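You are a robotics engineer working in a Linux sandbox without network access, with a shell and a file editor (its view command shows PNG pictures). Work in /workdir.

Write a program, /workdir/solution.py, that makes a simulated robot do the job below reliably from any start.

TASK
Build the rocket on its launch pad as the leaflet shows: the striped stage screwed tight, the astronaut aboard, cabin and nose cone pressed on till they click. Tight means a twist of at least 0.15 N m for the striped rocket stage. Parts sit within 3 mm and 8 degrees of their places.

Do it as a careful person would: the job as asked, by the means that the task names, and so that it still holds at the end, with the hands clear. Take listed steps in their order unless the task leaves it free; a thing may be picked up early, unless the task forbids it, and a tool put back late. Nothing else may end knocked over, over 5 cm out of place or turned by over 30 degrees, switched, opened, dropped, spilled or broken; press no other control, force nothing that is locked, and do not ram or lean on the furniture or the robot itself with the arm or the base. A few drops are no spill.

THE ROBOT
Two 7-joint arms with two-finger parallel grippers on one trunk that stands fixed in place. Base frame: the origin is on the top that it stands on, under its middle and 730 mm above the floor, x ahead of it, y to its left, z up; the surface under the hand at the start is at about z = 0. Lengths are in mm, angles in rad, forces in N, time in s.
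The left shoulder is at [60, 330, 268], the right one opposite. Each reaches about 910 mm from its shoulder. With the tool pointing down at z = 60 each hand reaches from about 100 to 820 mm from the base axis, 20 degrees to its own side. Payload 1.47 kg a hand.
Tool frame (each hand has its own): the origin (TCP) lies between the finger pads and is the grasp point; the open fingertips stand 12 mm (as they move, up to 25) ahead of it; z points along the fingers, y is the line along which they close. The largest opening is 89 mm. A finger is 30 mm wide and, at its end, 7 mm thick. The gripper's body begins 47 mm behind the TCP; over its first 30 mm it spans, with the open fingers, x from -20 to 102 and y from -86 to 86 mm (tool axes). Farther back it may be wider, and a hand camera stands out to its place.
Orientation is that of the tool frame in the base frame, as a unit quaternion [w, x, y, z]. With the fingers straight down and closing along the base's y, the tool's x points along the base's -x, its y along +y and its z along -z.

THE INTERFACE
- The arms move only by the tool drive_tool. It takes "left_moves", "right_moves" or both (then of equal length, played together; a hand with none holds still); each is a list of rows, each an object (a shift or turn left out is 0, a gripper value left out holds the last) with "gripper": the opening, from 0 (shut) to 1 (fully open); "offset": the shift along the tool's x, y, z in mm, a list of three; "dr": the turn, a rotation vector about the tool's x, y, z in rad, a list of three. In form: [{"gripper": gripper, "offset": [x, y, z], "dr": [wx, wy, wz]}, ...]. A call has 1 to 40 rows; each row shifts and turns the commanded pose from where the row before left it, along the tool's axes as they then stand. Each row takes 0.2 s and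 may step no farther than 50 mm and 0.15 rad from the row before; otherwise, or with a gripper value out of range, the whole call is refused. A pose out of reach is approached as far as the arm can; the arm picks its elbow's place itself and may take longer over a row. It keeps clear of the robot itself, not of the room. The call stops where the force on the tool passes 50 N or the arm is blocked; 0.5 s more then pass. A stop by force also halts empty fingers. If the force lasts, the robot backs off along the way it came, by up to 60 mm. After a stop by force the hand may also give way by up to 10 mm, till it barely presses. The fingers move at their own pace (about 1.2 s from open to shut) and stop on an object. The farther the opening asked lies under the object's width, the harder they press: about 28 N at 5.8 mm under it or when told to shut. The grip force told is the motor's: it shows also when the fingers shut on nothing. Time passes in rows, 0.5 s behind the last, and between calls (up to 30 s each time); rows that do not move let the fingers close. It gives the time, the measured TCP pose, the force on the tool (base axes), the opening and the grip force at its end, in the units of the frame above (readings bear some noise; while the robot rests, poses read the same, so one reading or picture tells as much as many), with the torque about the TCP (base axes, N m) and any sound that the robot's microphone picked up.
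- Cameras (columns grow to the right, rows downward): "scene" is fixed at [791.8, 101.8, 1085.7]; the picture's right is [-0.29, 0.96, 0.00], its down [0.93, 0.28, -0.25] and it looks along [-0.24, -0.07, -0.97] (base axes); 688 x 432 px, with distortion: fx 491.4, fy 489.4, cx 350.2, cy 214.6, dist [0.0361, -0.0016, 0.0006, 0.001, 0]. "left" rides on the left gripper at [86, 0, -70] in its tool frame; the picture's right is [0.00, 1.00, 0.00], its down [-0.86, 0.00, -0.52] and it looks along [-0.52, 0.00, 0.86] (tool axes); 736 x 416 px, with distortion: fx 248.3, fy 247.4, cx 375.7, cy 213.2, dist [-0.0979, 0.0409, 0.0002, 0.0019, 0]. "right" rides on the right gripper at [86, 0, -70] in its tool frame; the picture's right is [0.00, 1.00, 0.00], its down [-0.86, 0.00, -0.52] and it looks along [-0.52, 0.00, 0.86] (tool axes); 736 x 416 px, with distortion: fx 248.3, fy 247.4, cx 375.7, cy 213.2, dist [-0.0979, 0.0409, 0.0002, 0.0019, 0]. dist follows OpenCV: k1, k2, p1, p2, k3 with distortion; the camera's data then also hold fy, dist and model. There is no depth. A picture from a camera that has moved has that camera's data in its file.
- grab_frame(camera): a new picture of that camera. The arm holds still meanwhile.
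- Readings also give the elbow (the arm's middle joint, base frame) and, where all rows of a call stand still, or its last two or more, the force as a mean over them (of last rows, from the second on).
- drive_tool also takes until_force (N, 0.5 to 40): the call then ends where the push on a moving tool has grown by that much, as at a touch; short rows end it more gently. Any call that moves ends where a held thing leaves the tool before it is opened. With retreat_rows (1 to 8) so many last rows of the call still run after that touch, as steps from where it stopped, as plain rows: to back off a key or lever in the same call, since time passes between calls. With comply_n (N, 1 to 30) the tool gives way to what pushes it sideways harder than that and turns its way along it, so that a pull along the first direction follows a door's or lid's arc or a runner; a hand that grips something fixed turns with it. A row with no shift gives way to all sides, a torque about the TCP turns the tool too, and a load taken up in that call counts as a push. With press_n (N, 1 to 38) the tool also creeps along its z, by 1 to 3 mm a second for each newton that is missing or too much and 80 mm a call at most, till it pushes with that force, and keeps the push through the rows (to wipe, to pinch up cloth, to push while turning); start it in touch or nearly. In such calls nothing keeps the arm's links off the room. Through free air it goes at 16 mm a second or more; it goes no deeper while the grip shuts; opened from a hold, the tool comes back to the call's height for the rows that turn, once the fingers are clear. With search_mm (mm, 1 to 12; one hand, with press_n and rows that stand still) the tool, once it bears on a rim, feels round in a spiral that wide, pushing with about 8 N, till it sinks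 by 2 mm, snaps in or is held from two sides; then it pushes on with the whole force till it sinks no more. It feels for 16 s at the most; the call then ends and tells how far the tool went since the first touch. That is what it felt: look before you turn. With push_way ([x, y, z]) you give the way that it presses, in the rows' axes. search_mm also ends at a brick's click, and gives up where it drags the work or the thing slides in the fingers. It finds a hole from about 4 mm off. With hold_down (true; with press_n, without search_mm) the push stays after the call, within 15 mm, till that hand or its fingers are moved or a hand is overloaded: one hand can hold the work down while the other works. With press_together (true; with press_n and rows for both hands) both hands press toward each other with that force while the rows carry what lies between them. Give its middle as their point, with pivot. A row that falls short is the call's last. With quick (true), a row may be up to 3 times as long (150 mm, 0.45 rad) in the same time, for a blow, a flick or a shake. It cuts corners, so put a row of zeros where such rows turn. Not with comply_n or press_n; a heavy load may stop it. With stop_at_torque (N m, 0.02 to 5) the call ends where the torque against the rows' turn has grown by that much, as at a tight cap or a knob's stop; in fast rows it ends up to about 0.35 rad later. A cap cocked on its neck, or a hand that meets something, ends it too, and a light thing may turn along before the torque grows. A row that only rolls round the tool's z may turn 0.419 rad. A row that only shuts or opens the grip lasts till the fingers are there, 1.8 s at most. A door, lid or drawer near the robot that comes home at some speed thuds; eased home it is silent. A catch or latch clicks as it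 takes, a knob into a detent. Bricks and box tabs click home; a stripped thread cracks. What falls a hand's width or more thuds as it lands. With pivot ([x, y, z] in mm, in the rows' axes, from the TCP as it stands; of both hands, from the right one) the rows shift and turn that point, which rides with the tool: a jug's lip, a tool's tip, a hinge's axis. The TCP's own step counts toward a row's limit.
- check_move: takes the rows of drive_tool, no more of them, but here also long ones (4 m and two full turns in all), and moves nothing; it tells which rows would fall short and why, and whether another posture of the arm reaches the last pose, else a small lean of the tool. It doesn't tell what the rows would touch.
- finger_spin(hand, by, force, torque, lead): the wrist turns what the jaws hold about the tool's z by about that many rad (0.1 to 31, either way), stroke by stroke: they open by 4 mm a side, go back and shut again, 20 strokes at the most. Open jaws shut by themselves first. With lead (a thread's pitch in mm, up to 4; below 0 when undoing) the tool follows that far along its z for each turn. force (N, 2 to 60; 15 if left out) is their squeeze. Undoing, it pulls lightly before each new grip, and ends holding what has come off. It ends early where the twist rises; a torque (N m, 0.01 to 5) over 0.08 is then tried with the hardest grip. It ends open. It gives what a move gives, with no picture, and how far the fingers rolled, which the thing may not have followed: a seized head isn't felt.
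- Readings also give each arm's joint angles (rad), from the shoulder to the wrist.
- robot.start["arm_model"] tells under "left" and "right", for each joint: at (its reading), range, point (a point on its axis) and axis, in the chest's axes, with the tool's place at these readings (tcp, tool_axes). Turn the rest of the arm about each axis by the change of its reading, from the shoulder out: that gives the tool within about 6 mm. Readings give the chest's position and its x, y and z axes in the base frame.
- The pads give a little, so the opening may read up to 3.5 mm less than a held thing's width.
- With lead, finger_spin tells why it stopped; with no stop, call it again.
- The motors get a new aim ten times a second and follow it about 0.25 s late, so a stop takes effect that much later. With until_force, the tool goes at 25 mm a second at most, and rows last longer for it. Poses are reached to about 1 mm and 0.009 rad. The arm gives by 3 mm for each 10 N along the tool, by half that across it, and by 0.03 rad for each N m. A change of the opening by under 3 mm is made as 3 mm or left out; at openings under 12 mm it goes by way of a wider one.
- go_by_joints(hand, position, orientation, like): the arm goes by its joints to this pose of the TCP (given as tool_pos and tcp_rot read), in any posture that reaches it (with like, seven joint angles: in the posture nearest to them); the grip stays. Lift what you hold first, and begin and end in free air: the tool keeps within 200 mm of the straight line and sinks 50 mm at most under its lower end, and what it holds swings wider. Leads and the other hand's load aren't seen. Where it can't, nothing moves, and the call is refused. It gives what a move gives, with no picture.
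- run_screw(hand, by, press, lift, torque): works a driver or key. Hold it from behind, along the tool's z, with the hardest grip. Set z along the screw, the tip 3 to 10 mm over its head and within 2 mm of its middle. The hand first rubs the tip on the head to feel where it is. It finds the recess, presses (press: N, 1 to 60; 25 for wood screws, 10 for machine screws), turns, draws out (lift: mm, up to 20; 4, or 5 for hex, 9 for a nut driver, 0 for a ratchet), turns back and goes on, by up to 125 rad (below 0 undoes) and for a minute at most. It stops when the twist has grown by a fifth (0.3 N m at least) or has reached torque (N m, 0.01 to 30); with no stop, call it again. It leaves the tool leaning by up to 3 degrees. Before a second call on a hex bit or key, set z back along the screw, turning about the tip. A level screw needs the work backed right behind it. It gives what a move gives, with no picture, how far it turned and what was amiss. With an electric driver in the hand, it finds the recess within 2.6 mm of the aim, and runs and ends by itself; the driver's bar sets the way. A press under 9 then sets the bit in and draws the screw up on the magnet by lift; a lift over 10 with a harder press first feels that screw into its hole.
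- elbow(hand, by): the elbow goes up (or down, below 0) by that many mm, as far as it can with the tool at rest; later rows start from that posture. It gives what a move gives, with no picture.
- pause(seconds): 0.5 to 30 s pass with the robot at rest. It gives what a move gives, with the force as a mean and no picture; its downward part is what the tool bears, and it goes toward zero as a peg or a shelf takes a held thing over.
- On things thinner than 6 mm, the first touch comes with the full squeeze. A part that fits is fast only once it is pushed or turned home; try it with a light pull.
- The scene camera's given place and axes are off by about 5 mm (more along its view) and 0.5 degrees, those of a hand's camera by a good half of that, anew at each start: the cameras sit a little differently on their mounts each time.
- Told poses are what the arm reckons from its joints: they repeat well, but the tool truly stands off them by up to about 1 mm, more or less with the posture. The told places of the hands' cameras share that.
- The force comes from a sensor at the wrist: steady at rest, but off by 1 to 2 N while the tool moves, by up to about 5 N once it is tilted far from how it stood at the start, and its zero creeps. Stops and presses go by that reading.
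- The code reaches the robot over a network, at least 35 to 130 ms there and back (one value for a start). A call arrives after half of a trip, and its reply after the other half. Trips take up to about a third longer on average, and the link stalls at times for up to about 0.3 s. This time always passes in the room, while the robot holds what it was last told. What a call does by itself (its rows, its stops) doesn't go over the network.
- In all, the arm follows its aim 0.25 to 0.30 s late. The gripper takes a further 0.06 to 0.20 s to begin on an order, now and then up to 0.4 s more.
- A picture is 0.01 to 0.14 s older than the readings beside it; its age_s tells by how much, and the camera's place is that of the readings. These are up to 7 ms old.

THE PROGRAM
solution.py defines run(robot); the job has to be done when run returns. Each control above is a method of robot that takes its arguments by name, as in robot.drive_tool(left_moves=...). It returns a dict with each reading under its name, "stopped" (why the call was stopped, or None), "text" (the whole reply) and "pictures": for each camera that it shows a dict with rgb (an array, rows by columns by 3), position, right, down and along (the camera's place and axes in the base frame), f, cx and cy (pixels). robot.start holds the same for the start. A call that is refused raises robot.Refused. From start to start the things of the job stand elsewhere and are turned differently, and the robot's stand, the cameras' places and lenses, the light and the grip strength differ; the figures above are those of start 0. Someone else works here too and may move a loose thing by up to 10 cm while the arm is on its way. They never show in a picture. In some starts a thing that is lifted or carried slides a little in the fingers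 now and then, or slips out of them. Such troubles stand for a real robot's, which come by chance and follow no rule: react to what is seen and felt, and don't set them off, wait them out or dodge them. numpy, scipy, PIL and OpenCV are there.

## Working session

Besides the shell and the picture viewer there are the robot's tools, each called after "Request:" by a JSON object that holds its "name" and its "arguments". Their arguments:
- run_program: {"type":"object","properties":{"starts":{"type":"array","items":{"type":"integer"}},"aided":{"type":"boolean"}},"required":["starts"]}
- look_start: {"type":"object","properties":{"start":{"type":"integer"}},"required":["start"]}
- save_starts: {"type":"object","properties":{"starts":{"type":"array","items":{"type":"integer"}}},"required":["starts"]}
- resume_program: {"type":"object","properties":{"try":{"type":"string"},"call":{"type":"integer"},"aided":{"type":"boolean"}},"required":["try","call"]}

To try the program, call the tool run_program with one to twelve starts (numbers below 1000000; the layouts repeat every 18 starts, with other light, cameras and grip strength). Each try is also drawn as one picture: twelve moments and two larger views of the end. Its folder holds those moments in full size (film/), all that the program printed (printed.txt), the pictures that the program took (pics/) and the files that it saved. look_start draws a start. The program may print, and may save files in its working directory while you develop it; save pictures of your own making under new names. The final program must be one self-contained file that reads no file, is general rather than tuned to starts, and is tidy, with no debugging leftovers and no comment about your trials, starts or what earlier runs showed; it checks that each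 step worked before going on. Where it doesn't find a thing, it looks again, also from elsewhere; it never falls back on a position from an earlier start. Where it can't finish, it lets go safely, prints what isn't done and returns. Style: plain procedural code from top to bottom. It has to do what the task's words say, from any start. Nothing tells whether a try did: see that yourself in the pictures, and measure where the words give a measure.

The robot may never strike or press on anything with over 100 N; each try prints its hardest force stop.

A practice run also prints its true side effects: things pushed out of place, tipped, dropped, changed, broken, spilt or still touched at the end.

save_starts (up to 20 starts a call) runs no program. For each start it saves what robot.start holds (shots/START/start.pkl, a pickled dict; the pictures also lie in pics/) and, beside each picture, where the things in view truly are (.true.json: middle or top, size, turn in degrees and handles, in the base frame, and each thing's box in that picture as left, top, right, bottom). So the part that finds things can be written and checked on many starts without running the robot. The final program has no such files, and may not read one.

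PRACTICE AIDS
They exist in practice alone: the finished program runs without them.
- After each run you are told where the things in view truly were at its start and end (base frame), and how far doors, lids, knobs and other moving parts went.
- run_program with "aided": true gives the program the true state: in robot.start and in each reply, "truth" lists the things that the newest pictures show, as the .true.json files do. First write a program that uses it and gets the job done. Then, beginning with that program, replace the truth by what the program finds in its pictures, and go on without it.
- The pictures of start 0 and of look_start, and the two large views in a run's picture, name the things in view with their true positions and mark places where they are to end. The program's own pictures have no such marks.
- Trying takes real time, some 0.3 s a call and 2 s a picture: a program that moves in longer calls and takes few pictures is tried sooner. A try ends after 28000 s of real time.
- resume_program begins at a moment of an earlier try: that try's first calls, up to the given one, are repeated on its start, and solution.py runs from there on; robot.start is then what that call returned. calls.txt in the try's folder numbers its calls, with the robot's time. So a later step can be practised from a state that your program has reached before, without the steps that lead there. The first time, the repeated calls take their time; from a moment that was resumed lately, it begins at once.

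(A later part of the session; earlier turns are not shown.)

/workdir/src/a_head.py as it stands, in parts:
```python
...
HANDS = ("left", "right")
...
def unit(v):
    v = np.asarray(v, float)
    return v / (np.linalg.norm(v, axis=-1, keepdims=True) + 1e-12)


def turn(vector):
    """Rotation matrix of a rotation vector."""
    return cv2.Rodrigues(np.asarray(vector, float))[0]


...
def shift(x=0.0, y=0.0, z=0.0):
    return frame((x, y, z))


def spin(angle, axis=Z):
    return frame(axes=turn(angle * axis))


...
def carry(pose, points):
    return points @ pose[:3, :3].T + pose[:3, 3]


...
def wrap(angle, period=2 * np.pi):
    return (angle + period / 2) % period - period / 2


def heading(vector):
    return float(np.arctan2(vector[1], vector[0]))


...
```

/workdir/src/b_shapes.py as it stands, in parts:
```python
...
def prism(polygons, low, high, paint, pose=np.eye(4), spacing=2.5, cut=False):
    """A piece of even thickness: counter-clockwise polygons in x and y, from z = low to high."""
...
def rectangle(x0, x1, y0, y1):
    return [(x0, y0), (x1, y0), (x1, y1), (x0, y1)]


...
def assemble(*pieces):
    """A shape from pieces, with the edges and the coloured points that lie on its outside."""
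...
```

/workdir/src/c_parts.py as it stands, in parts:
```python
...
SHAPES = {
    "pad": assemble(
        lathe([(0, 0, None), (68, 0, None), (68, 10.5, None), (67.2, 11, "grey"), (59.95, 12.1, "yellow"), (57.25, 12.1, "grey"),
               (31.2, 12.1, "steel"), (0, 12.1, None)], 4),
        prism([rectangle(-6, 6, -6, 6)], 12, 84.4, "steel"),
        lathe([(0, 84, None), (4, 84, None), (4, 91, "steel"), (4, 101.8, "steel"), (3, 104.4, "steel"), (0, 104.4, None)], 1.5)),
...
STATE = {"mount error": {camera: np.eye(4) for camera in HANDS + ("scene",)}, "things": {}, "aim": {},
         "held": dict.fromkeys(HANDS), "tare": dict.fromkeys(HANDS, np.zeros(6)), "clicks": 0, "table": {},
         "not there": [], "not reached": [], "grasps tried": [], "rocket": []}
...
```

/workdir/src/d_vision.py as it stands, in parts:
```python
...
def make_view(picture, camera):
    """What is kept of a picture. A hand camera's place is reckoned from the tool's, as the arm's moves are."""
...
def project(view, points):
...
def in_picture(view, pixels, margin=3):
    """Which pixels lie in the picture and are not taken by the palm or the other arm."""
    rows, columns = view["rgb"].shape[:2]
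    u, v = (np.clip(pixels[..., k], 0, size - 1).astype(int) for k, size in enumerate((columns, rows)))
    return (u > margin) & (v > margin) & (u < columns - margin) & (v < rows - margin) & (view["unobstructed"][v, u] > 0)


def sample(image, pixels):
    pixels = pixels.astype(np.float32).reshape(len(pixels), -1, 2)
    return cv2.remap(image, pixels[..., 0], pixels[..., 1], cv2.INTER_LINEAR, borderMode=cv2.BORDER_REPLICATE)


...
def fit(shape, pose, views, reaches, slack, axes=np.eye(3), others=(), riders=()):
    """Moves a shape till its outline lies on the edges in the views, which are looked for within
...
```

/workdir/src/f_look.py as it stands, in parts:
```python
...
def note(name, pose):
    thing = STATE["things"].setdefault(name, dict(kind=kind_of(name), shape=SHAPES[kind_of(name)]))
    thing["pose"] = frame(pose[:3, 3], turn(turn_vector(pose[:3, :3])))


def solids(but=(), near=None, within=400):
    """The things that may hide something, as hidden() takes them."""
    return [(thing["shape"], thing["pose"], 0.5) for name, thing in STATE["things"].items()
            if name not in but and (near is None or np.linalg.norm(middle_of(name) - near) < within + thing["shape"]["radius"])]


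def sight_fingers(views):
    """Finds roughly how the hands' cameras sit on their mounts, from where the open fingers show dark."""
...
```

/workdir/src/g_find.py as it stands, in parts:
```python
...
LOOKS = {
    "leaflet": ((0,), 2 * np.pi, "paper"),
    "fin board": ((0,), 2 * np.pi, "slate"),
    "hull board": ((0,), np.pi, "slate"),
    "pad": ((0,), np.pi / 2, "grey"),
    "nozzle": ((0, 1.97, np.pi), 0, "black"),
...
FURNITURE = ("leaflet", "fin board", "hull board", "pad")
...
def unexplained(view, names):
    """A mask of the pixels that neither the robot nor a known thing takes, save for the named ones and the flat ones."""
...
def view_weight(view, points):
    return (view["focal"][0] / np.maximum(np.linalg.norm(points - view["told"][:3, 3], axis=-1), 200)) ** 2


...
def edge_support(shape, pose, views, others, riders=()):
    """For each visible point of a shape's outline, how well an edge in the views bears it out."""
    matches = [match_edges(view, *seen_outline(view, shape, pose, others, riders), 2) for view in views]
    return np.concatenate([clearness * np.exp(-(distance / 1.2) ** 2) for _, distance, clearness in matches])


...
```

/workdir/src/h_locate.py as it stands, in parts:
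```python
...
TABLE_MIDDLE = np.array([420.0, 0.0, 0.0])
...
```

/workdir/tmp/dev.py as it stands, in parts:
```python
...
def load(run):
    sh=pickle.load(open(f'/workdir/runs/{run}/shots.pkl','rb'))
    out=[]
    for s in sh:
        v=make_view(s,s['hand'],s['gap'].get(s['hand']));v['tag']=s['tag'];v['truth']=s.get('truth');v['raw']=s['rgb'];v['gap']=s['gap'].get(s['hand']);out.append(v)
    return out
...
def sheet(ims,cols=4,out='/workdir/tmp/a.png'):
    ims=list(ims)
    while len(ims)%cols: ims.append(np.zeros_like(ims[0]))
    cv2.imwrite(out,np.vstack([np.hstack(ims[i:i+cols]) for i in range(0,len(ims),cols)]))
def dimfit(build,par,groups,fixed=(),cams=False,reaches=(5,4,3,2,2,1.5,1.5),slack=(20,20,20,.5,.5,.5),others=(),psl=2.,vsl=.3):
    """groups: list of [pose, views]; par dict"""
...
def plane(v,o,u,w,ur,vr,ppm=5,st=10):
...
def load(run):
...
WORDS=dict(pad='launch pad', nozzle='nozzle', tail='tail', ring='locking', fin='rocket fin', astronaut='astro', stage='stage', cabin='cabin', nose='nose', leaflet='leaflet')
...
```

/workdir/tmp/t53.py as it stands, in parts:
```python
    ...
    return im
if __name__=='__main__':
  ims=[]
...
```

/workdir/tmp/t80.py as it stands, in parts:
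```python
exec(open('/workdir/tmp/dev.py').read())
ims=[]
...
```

```bash
cd /workdir; export OMP_NUM_THREADS=1; cat >> tmp/dev.py <<'E'
def load_sv(run,n=None):
    keep,T=pickle.load(open(glob.glob(f'/workdir/tmp/sv/{run}*.pkl')[0],'rb'));out=[]
    for s in keep[:n]:
        STATE.update(arms=s['arms'],chest=s['chest'],now={**{h+'_joint angles':s['joints'][h] for h in HANDS},**{h+'_finger_gap':s['gap'][h] for h in HANDS},**{h+'_tool_pos':s['aim'][h][:3,3] for h in HANDS}})
        v=make_view(s,s['hand']);v.update(tag=s['tag'],truth=s.get('truth'),raw=s['rgb'],s=s);out.append(v)
    STATE['things'].clear();STATE['mount error']={c:np.eye(4) for c in STATE['mount error']};STATE['not there']=[]
    return out,{k:[t for n,t in T.items() if WORDS.get(k,k) in n][0] for k in SHAPES if any(WORDS.get(k,k) in n for n in T)}
E
cat > tmp/t81.py <<'E'
exec(open('/workdir/tmp/dev.py').read())
from scipy import fft
PITCH=3.5
def edge_field(views, masks, grid):
    total, weight = 0, 1
    for view, mask in zip(views, masks):
        pixels = project(view, grid)
        image, seen = np.log(sample(view["rgb"], pixels) + 20), cv2.erode(sample(mask, pixels), np.ones((3, 3)))
        square = ((cv2.Sobel(image, -1, 0, 1) - 1j * cv2.Sobel(image, -1, 1, 0)) ** 2).sum(2)
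        total, weight = total + seen * square / (np.abs(square) + TH), weight + seen
    return total / weight
TH=0.1
def outline_places(kind, views, masks, middle, within):
    shape = SHAPES[kind]
    count = fft.next_fast_len(int(2 * (within + shape["radius"]) / PITCH))
    steps = PITCH * (np.arange(count) - count // 2)
    grid = np.stack(np.meshgrid(middle[0] + steps, middle[1] + steps, 0.0), -1)[:, :, 0]
    edges = shape["edges"][np.abs(shape["edges"][:, 5]) < 0.1]
    heights = 4 * np.round(edges[:, 2] / 4)
    blur = np.exp(-30 * fft.fftfreq(count) ** 2)
    fields = {height: fft.fft2(edge_field(views, masks, grid + height * Z).astype(np.complex64)) * np.outer(blur, blur).astype(np.float32)
              for height in set(heights) if np.mean(heights == height) > 0.1}
    best, yaws = np.zeros((2, count, count))
    for yaw in np.arange(0, LOOKS[kind][1], 8 / shape["radius"]):
        total = 0
        for height, field in fields.items():
            points, tangents = (edges[heights == height, k:k + 3] @ turn(yaw * Z).T for k in (0, 3))
            pattern = np.zeros((count, count), np.complex64)
            np.add.at(pattern, tuple(np.round(points[:, 1::-1].T / PITCH).astype(int)), (tangents @ [1, 1j, 0]) ** 2)
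            total = total + field * fft.fft2(pattern).conj()
        votes = fft.ifft2(total).real / len(edges)
        best, yaws = np.maximum(best, votes), np.where(votes > best, yaw, yaws)
    global BEST,FIELDS
    BEST=best;FIELDS={h:fft.ifft2(f) for h,f in fields.items()}
    peaks = (best == cv2.dilate(best, np.ones((13, 13)))) & (np.linalg.norm((grid - middle)[..., :2], axis=2) < within)
    return [(best[peaks][k],shift(*grid[peaks][k]) @ spin(yaws[peaks][k])) for k in np.argsort(-best[peaks])[:6]]
def edge_share(shape, pose, views, others=(), riders=()):
    edges = edge_support(shape, pose, views, others, riders)
    return edges.sum() / (len(edges) + 10)
if __name__=='__main__':
  ims=[]
  for run in sys.argv[1:]:
    sh,T=load_sv(run,7);note('stand',np.eye(4));sight_fingers(sh)
    for k in FURNITURE:
        t0=time.time();masks=[unexplained(v,[k]) for v in sh];c=outline_places(k,sh,masks,TABLE_MIDDLE,680);t1=time.time()-t0;line=[]
        for sc,p in c:
            p2=fit(SHAPES[k],p,sh,(8,5,3,2),(20, 20, 0.3, 0.002, 0.002, 0.3),others=solids());t=T[k]
            line.append(f"{sc:.2f}/{edge_share(SHAPES[k],p2,sh,solids()):.2f} d{np.linalg.norm((p2[:3,3]-t['centre'])[:2]):.0f},{np.degrees(wrap(heading(p2[:3,0])-np.radians(t['yaw']),LOOKS[k][1])):.0f}")
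        print(run,k[:4],' | '.join(line),f'{t1:.1f}s {time.time()-t0:.1f}s',flush=True)
        ims.append(cv2.resize(np.clip(BEST/BEST.max()*255,0,255).astype(np.uint8),(370,370)))
        if k in('leaflet','pad'): ims+=[cv2.resize(np.clip(np.abs(f)*500,0,255).astype(np.uint8),(370,370)) for h,f in sorted(FIELDS.items())]
    ims.append(ims[-1]*0)
  sheet(ims[:16],4)
E
python3 tmp/t81.py 039_start103 039_start266 039_start271 038_start210 039_start232
```

```text
039_start103 leaf 0.35/0.42 d2,-0 | 0.32/0.19 d193,180 | 0.31/0.17 d313,164 | 0.28/0.18 d282,-17 | 0.27/0.15 d238,170 | 0.26/0.12 d134,-12 3.1s 3.8s
039_start103 fin  0.44/0.48 d1,-1 | 0.28/0.34 d600,12 | 0.24/0.26 d120,179 | 0.23/0.14 d348,-75 | 0.20/0.16 d262,-91 | 0.18/0.13 d359,11 2.1s 3.7s
039_start103 hull 0.45/0.47 d599,-13 | 0.41/0.50 d1,-0 | 0.27/0.16 d273,-86 | 0.24/0.23 d365,-12 | 0.24/0.32 d88,-0 | 0.23/0.32 d55,-0 1.0s 1.9s
039_start103 pad 0.33/0.39 d1,-2 | 0.23/0.14 d251,20 | 0.22/0.15 d235,4 | 0.22/0.20 d625,16 | 0.15/0.09 d673,10 | 0.15/0.15 d277,-23 0.3s 1.8s
039_start266 leaf 0.29/0.29 d372,-49 | 0.29/0.22 d6,1 | 0.26/0.22 d786,-16 | 0.25/0.19 d424,92 | 0.24/0.11 d162,-9 | 0.24/0.13 d270,-6 2.8s 3.3s
039_start266 fin  0.41/0.41 d5,1 | 0.26/0.19 d123,-179 | 0.23/0.31 d581,-5 | 0.19/0.12 d343,-2 | 0.18/0.11 d247,176 | 0.18/0.12 d341,-5 2.3s 3.8s
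039_start266 hull 0.40/0.37 d580,6 | 0.35/0.43 d2,0 | 0.22/0.14 d342,2 | 0.21/0.15 d325,-89 | 0.21/0.14 d338,5 | 0.21/0.16 d253,1 1.1s 2.0s
039_start266 pad 0.34/0.32 d1,8 | 0.25/0.14 d250,15 | 0.23/0.12 d226,-7 | 0.14/0.06 d354,-40 | 0.14/0.12 d532,3 | 0.14/0.13 d223,44 0.2s 1.7s
039_start271 leaf 0.32/0.47 d1,-0 | 0.30/0.14 d188,180 | 0.29/0.11 d366,-23 | 0.29/0.14 d286,-23 | 0.26/0.08 d454,157 | 0.26/0.08 d467,158 2.0s 2.7s
039_start271 fin  0.43/0.45 d1,-0 | 0.27/0.29 d637,3 | 0.21/0.22 d131,180 | 0.20/0.22 d120,180 | 0.19/0.13 d269,-101 | 0.19/0.12 d319,7 2.0s 3.3s
039_start271 hull 0.43/0.43 d635,-3 | 0.43/0.44 d2,0 | 0.26/0.15 d488,80 | 0.26/0.18 d390,73 | 0.24/0.23 d87,1 | 0.22/0.19 d279,-87 0.9s 1.6s
039_start271 pad 0.37/0.34 d1,-41 | 0.22/0.13 d287,-2 | 0.22/0.19 d668,43 | 0.18/0.13 d286,21 | 0.17/0.13 d204,25 | 0.15/0.06 d415,-31 0.2s 1.7s
038_start210 leaf 0.31/0.34 d1,0 | 0.27/0.13 d190,-179 | 0.27/0.12 d599,176 | 0.26/0.12 d633,176 | 0.25/0.14 d149,3 | 0.22/0.11 d671,177 2.0s 2.5s
038_start210 fin  0.46/0.47 d2,-0 | 0.27/0.22 d119,180 | 0.23/0.31 d652,-14 | 0.19/0.14 d98,180 | 0.18/0.13 d239,180 | 0.17/0.10 d321,-16 1.7s 2.8s
038_start210 hull 0.47/0.46 d654,15 | 0.34/0.46 d2,1 | 0.21/0.17 d526,15 | 0.20/0.12 d988,-85 | 0.20/0.14 d753,18 | 0.19/0.11 d257,-77 0.7s 1.3s
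038_start210 pad 0.35/0.35 d1,-2 | 0.21/0.13 d257,31 | 0.21/0.12 d308,-31 | 0.16/0.09 d149,9 | 0.15/0.15 d657,-1 | 0.15/0.07 d382,-28 0.2s 1.6s
039_start232 leaf 0.26/0.12 d186,-179 | 0.26/0.32 d5,-1 | 0.23/0.07 d406,-10 | 0.22/0.18 d729,177 | 0.22/0.08 d425,-9 | 0.21/0.11 d678,-3 2.1s 2.6s
039_start232 fin  0.46/0.41 d1,0 | 0.24/0.21 d590,-179 | 0.22/0.18 d120,-179 | 0.19/0.13 d281,-81 | 0.17/0.12 d426,-83 | 0.17/0.13 d346,-81 1.7s 3.0s
039_start232 hull 0.49/0.43 d591,-0 | 0.39/0.34 d1,-0 | 0.24/0.19 d349,89 | 0.22/0.20 d586,1 | 0.21/0.20 d60,1 | 0.20/0.16 d344,5 0.8s 1.5s
039_start232 pad 0.36/0.32 d1,0 | 0.21/0.12 d277,-13 | 0.21/0.13 d282,-35 | 0.17/0.09 d131,0 | 0.14/0.06 d408,-8 | 0.13/0.08 d178,-40 0.2s 1.7s
```

View /workdir/tmp/a.png

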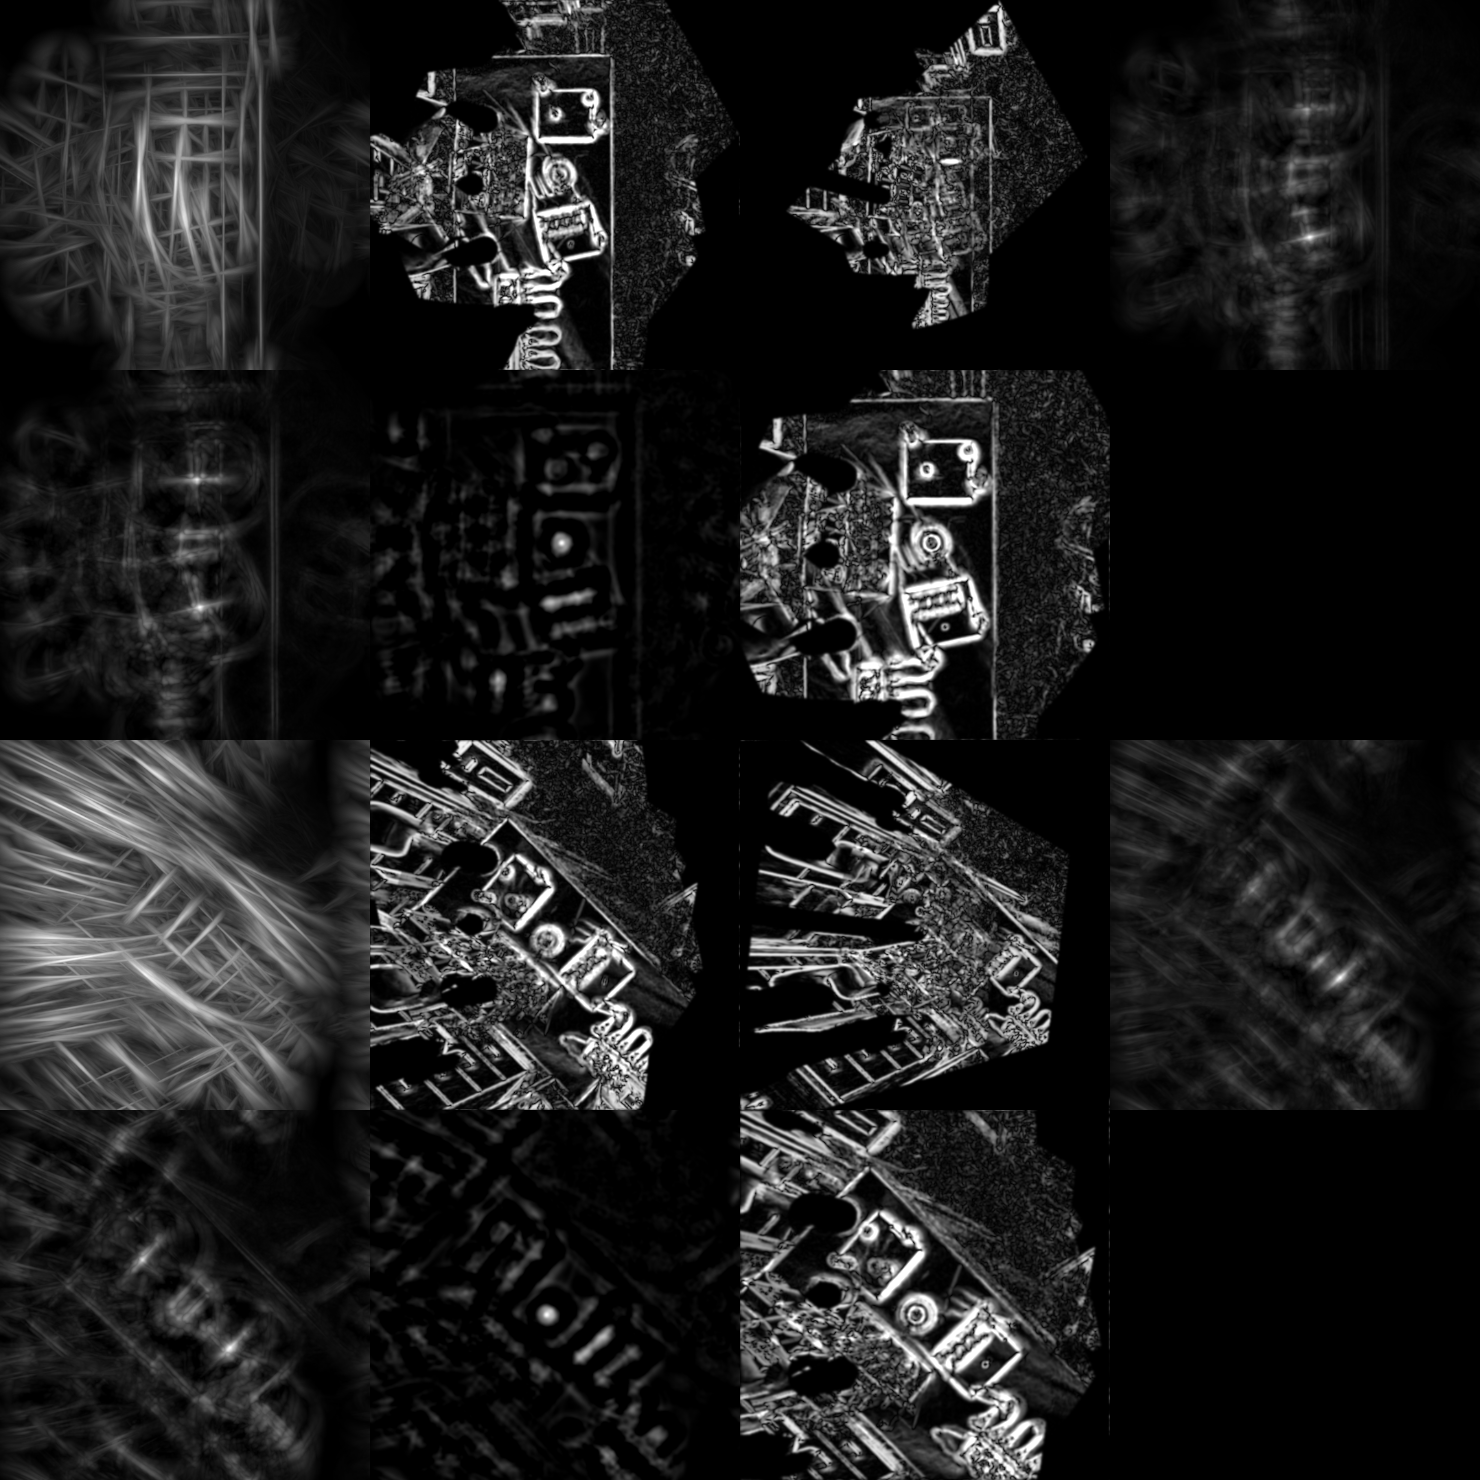

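```bash
cd /workdir; export OMP_NUM_THREADS=1; cat > tmp/t82.py <<'E'
exec(open('/workdir/tmp/dev.py').read())
ims=[]
for run in sys.argv[1:]:
    sh,T=load_sv(run);s=sh[-1]['s'];STATE['mount error']=s['cal'];t=T['leaflet']
    P=s['things']['leaflet']
    a=np.array([-96,0,1.]);b=np.array([50,0,260.]);w=unit(b-a);n=np.array([-w[2],0,w[0]])
    def good(v):
        pts=carry(P,np.array([a+w*h+Y*y for h in range(0,297,30) for y in range(-210,211,30)]));px=project(v,pts)
        return (sample(v['free'],px)[:,0]*in_picture(v,px)*view_weight(v,pts)**.5*np.maximum(unit(v['told'][:3,3]-pts)@(P[:3,:3]@n),0)).mean()
    for v in sorted(sh,key=good)[-2:]:
        p=fit(SHAPES['leaflet'],P,[v],(5,3,2),(5,5,3,.02,.02,.02))
        ims.append(plane(v,carry(p,a),-p[:3,1],p[:3,:3]@w,(-230,230),(-15,315),1.6,20))
sheet(ims,2)
E
python3 tmp/t82.py 039_start229 038_start247 039_start271
```

```text
(no output)
```

View /workdir/tmp/a.png

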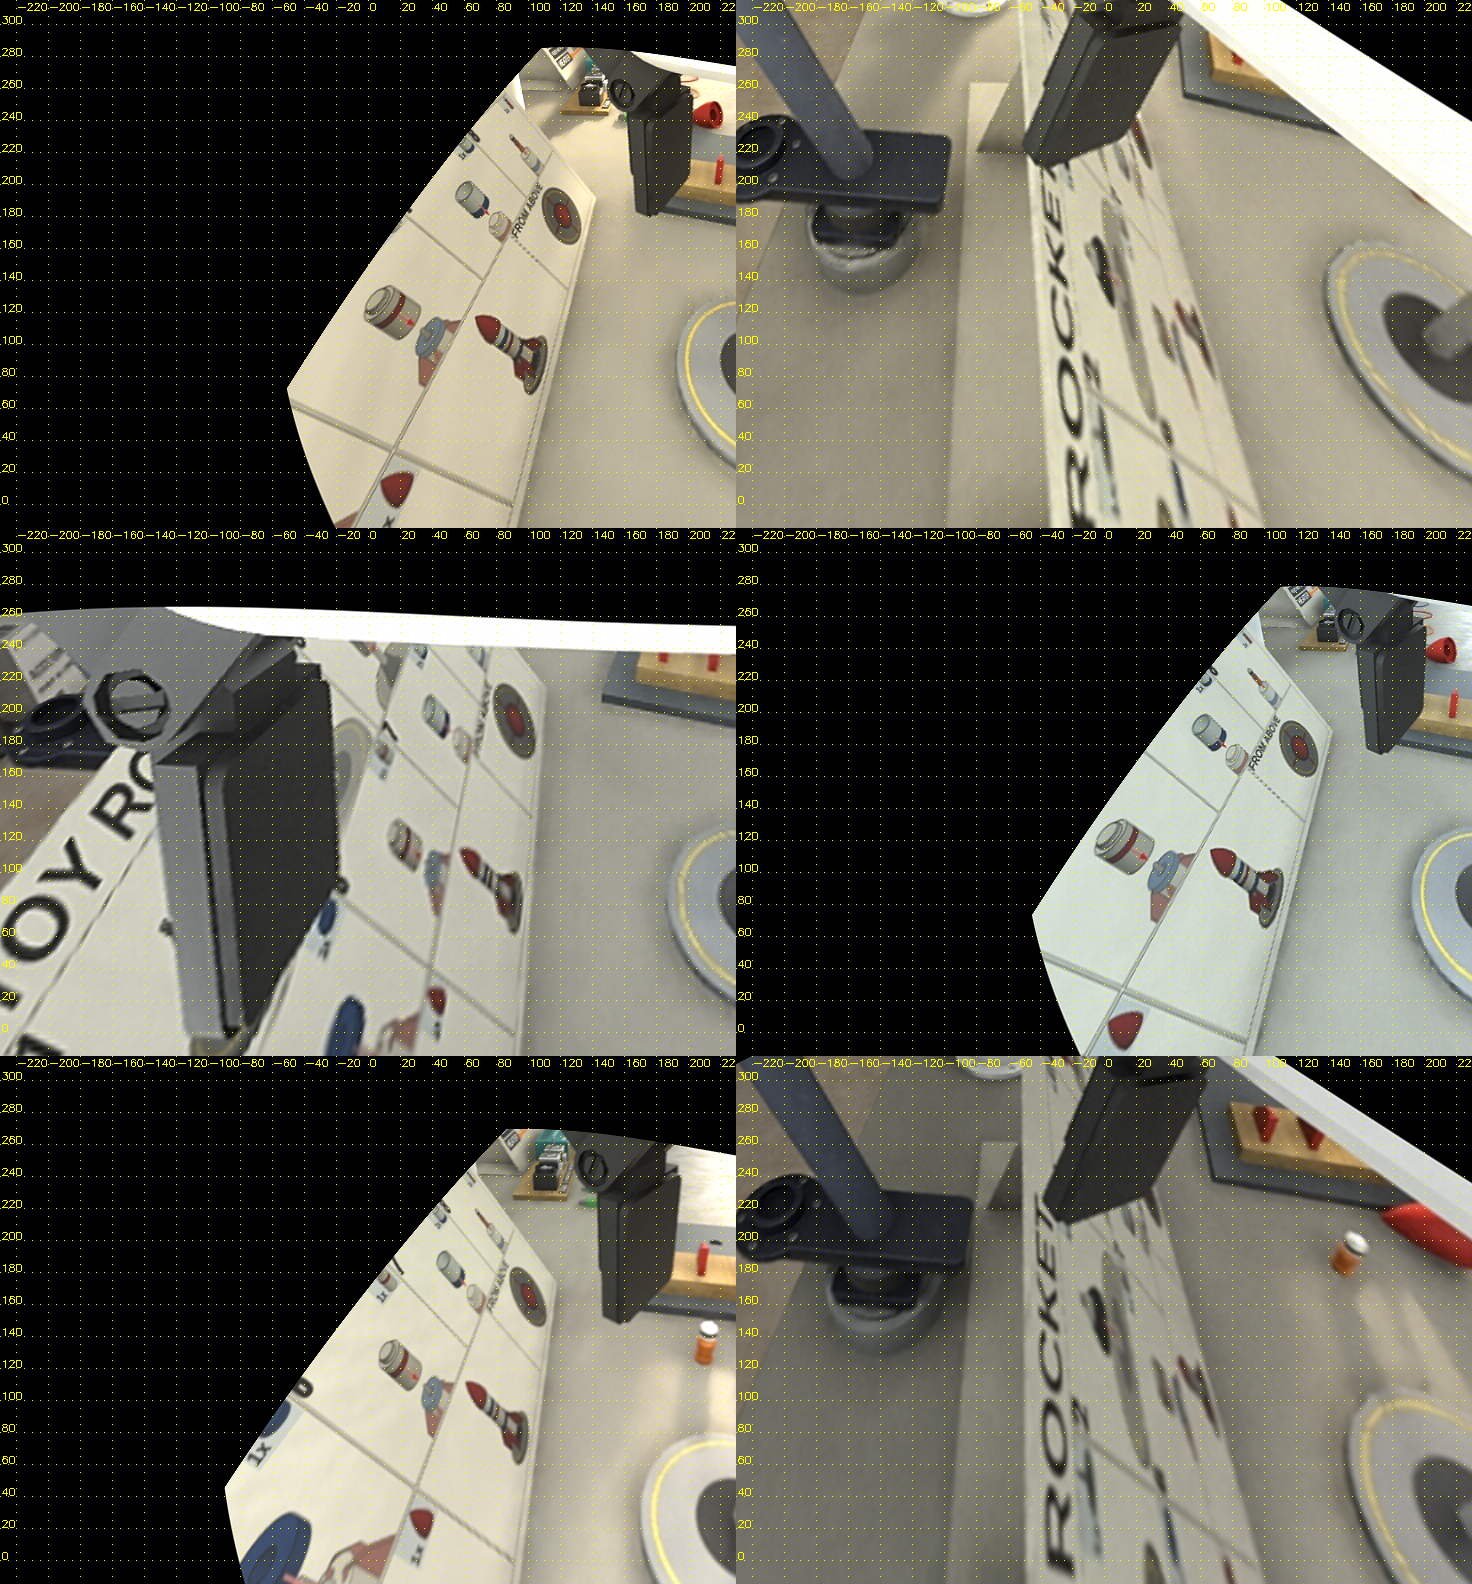

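```bash
cd /workdir; export OMP_NUM_THREADS=1; sed -i 's/a=np.array(\[-96,0,1.\]);b=np.array(\[50,0,260.\]);w=unit(b-a);n=np.array(\[-w\[2\],0,w\[0\]\])/a=np.array([0,-96,1.]);b=np.array([0,50,260.]);w=unit(b-a);n=np.array([0,-w[2],w[1]])/; s/a+w\*h+Y\*y/a+w*h+X*y/; s/-p\[:3,1\]/p[:3,0]/; s/for v in sorted(sh,key=good)\[-2:\]/for v in [sh[6],max(sh,key=good)]/' tmp/t82.py; python3 tmp/t82.py 039_start229 038_start247 039_start103
```

```text
(no output)
```

View /workdir/tmp/a.png

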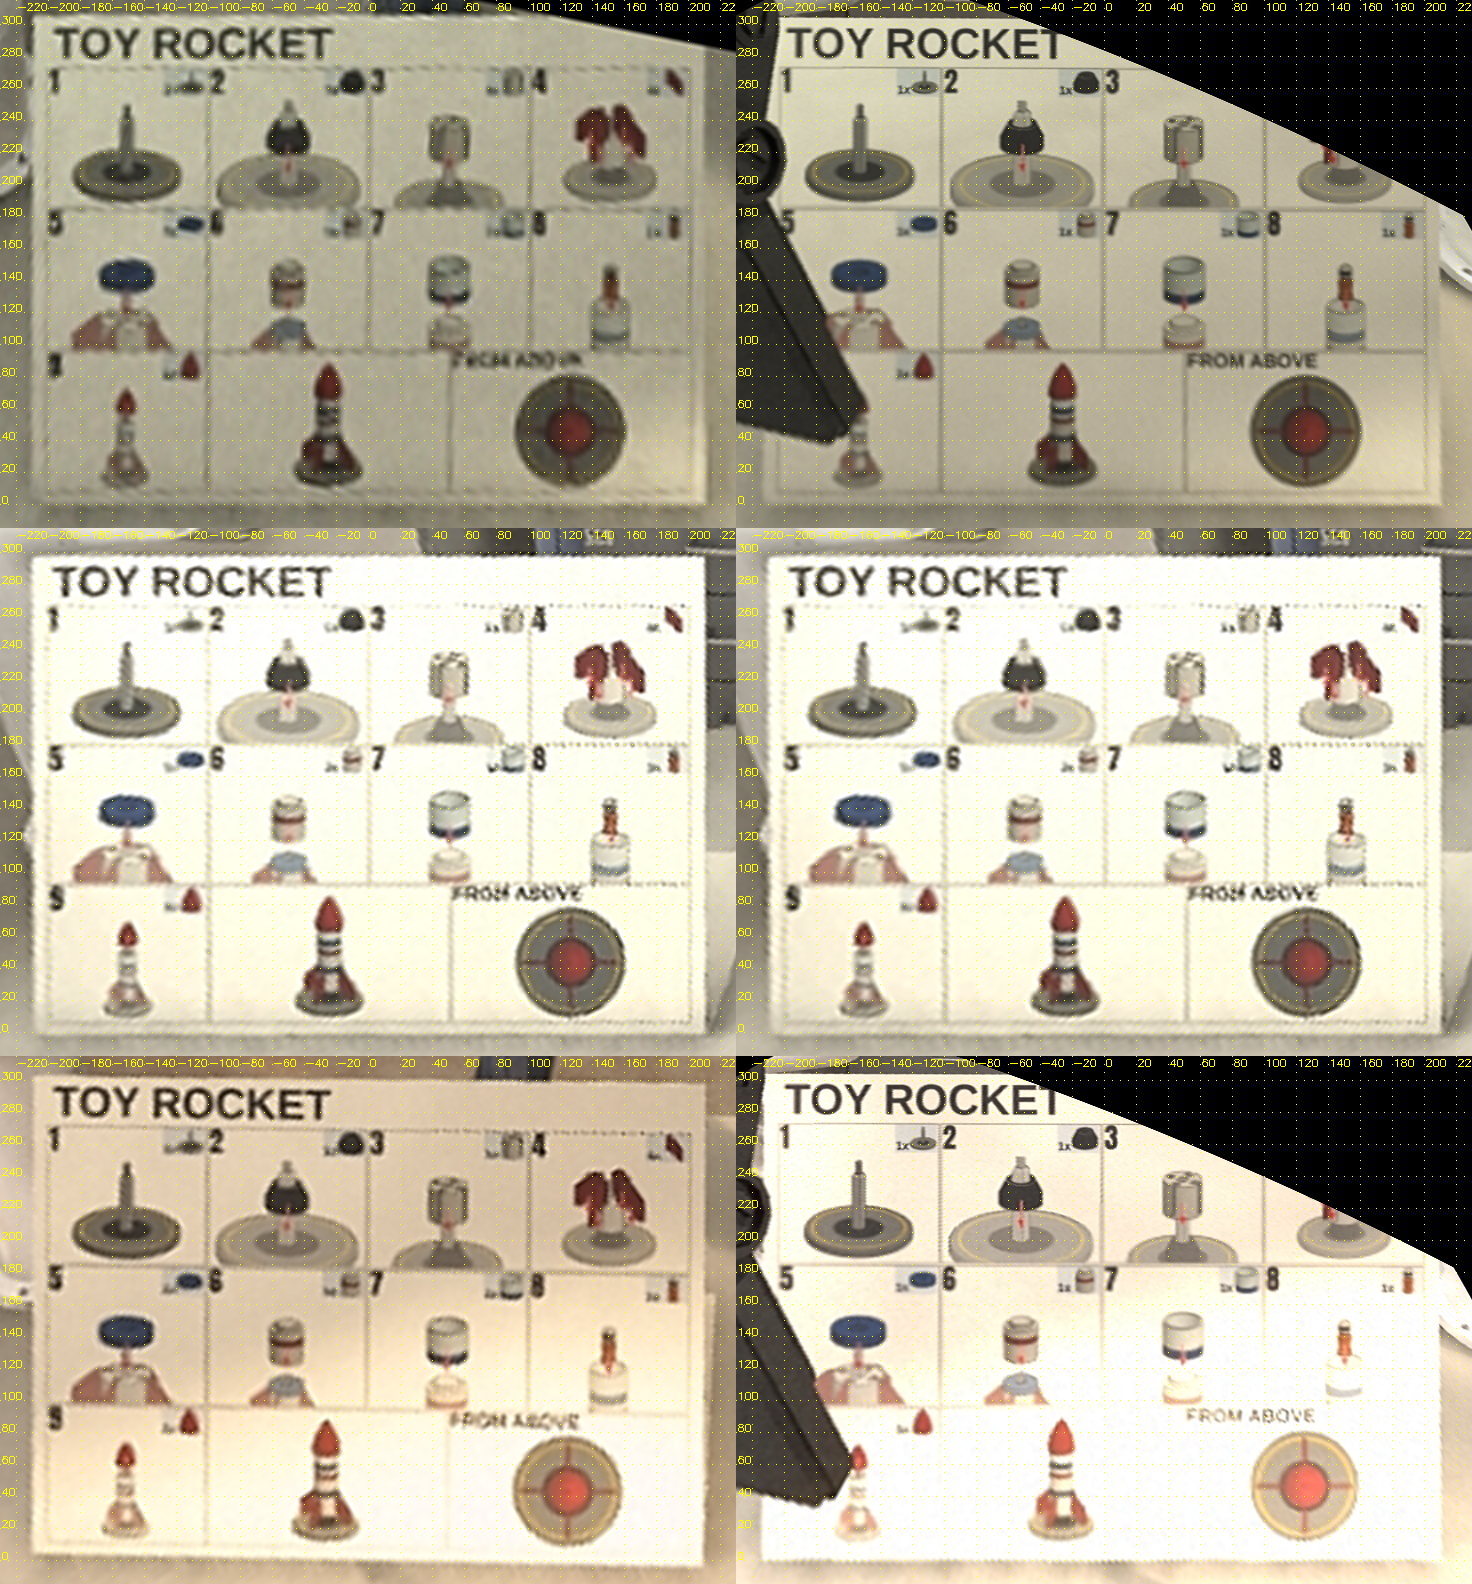

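```bash
cd /workdir; export OMP_NUM_THREADS=1; cat > tmp/t83.py <<'E'
exec(open('/workdir/tmp/dev.py').read())
def build(y0=-96,lean=1.057,H=305,W=210,w=202,h0=6,h1=95,h2=183.5,h3=272):
    S=shift(0,y0,1)@spin(lean,X)
    panels=[rectangle(-w+k*w/2,-w/2+k*w/2,a,b) for k in range(4) for a,b in ((h1,h2),(h2,h3))]+[rectangle(a,b,h0,h1) for a,b in ((-w,-w/2),(-w/2,w/4),(w/4,w))]
    return assemble(prism([rectangle(-W,W,0,H)],-2,0,'paper',S,12),prism(panels,0,.01,'paper',S,12))
par=dict(y0=-96,lean=1.057,H=305,W=210,w=202,h0=6,h1=95,h2=183.5,h3=272);groups=[]
for run in sys.argv[1:]:
    sh,T=load_sv(run);s=sh[-1]['s'];t=T['leaflet']
    for v in sh: v['told']=v['told']@s['cal'][v['camera']]
    groups.append([shift(*t['centre'][:2],0)@spin(np.radians(t['yaw'])),sh]);print(t['centre'],t['yaw'],t['size'])
dimfit(build,par,groups,fixed=('y0',),reaches=(6,5,4,3,2,2),slack=(5,5,.1,.001,.001,.05),psl=3)
E
python3 tmp/t83.py 039_start229 038_start247 039_start103 039_start271 038_start210
```

```text
[182.0, -45.0, 133.0] 93.0 [420.0, 193.0, 265.0]
[182.0, -45.0, 133.0] 93.0 [420.0, 193.0, 265.0]
[182.0, -45.0, 133.0] 93.0 [420.0, 193.0, 265.0]
[169.0, -41.0, 133.0] 94.0 [420.0, 193.0, 265.0]
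[198.0, -2.0, 133.0] 93.0 [420.0, 193.0, 265.0]
{'y0': -96.0, 'lean': 0.62, 'H': 303.19, 'W': 211.99, 'w': 203.92, 'h0': 0.02, 'h1': 92.99, 'h2': 182.52, 'h3': 271.49} mad px 0.512 view shifts rms [0.27 0.1  0.18]
  pose [181.94 -44.89   2.21] axis [-0.02  0.    1.  ] yaw 93.4
  pose [182.35 -45.     2.72] axis [-0.02  0.    1.  ] yaw 93.3
  pose [182.71 -45.2    1.49] axis [-0.01  0.    1.  ] yaw 93.2
  pose [169.56 -40.63   2.09] axis [-0.02 -0.    1.  ] yaw 93.7
  pose [198.07  -1.24   1.94] axis [-0.02  0.01  1.  ] yaw 92.9
```

```bash
cd /workdir; export OMP_NUM_THREADS=1; sed -i 's/lean=1.057/lean=60,z0=1/g; s/shift(0,y0,1)@spin(lean,X)/shift(0,y0,z0)@spin(np.radians(60+(lean-60)*.3),X)/; s/slack=(5,5,.1,.001,.001,.05)/slack=(5,5,.001,.00001,.00001,.05)/' tmp/t83.py; python3 tmp/t83.py 039_start229 038_start247 039_start103 039_start271 038_start210
```

```text
[182.0, -45.0, 133.0] 93.0 [420.0, 193.0, 265.0]
[182.0, -45.0, 133.0] 93.0 [420.0, 193.0, 265.0]
[182.0, -45.0, 133.0] 93.0 [420.0, 193.0, 265.0]
[169.0, -41.0, 133.0] 94.0 [420.0, 193.0, 265.0]
[198.0, -2.0, 133.0] 93.0 [420.0, 193.0, 265.0]
{'y0': -96.0, 'lean': 59.32, 'z0': 5.41, 'H': 301.01, 'W': 210.33, 'w': 201.93, 'h0': 0.41, 'h1': 93.73, 'h2': 181.99, 'h3': 270.59} mad px 0.523 view shifts rms [0.26 0.17 0.19]
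  pose [182.73 -45.37  -0.  ] axis [0. 0. 1.] yaw 93.2
  pose [182.24 -45.33   0.  ] axis [0. 0. 1.] yaw 93.1
  pose [184.06 -44.78   0.  ] axis [-0.  0.  1.] yaw 93.0
  pose [169.93 -40.56   0.  ] axis [-0. -0.  1.] yaw 93.7
  pose [198.92  -1.57  -0.  ] axis [0. 0. 1.] yaw 92.7
```

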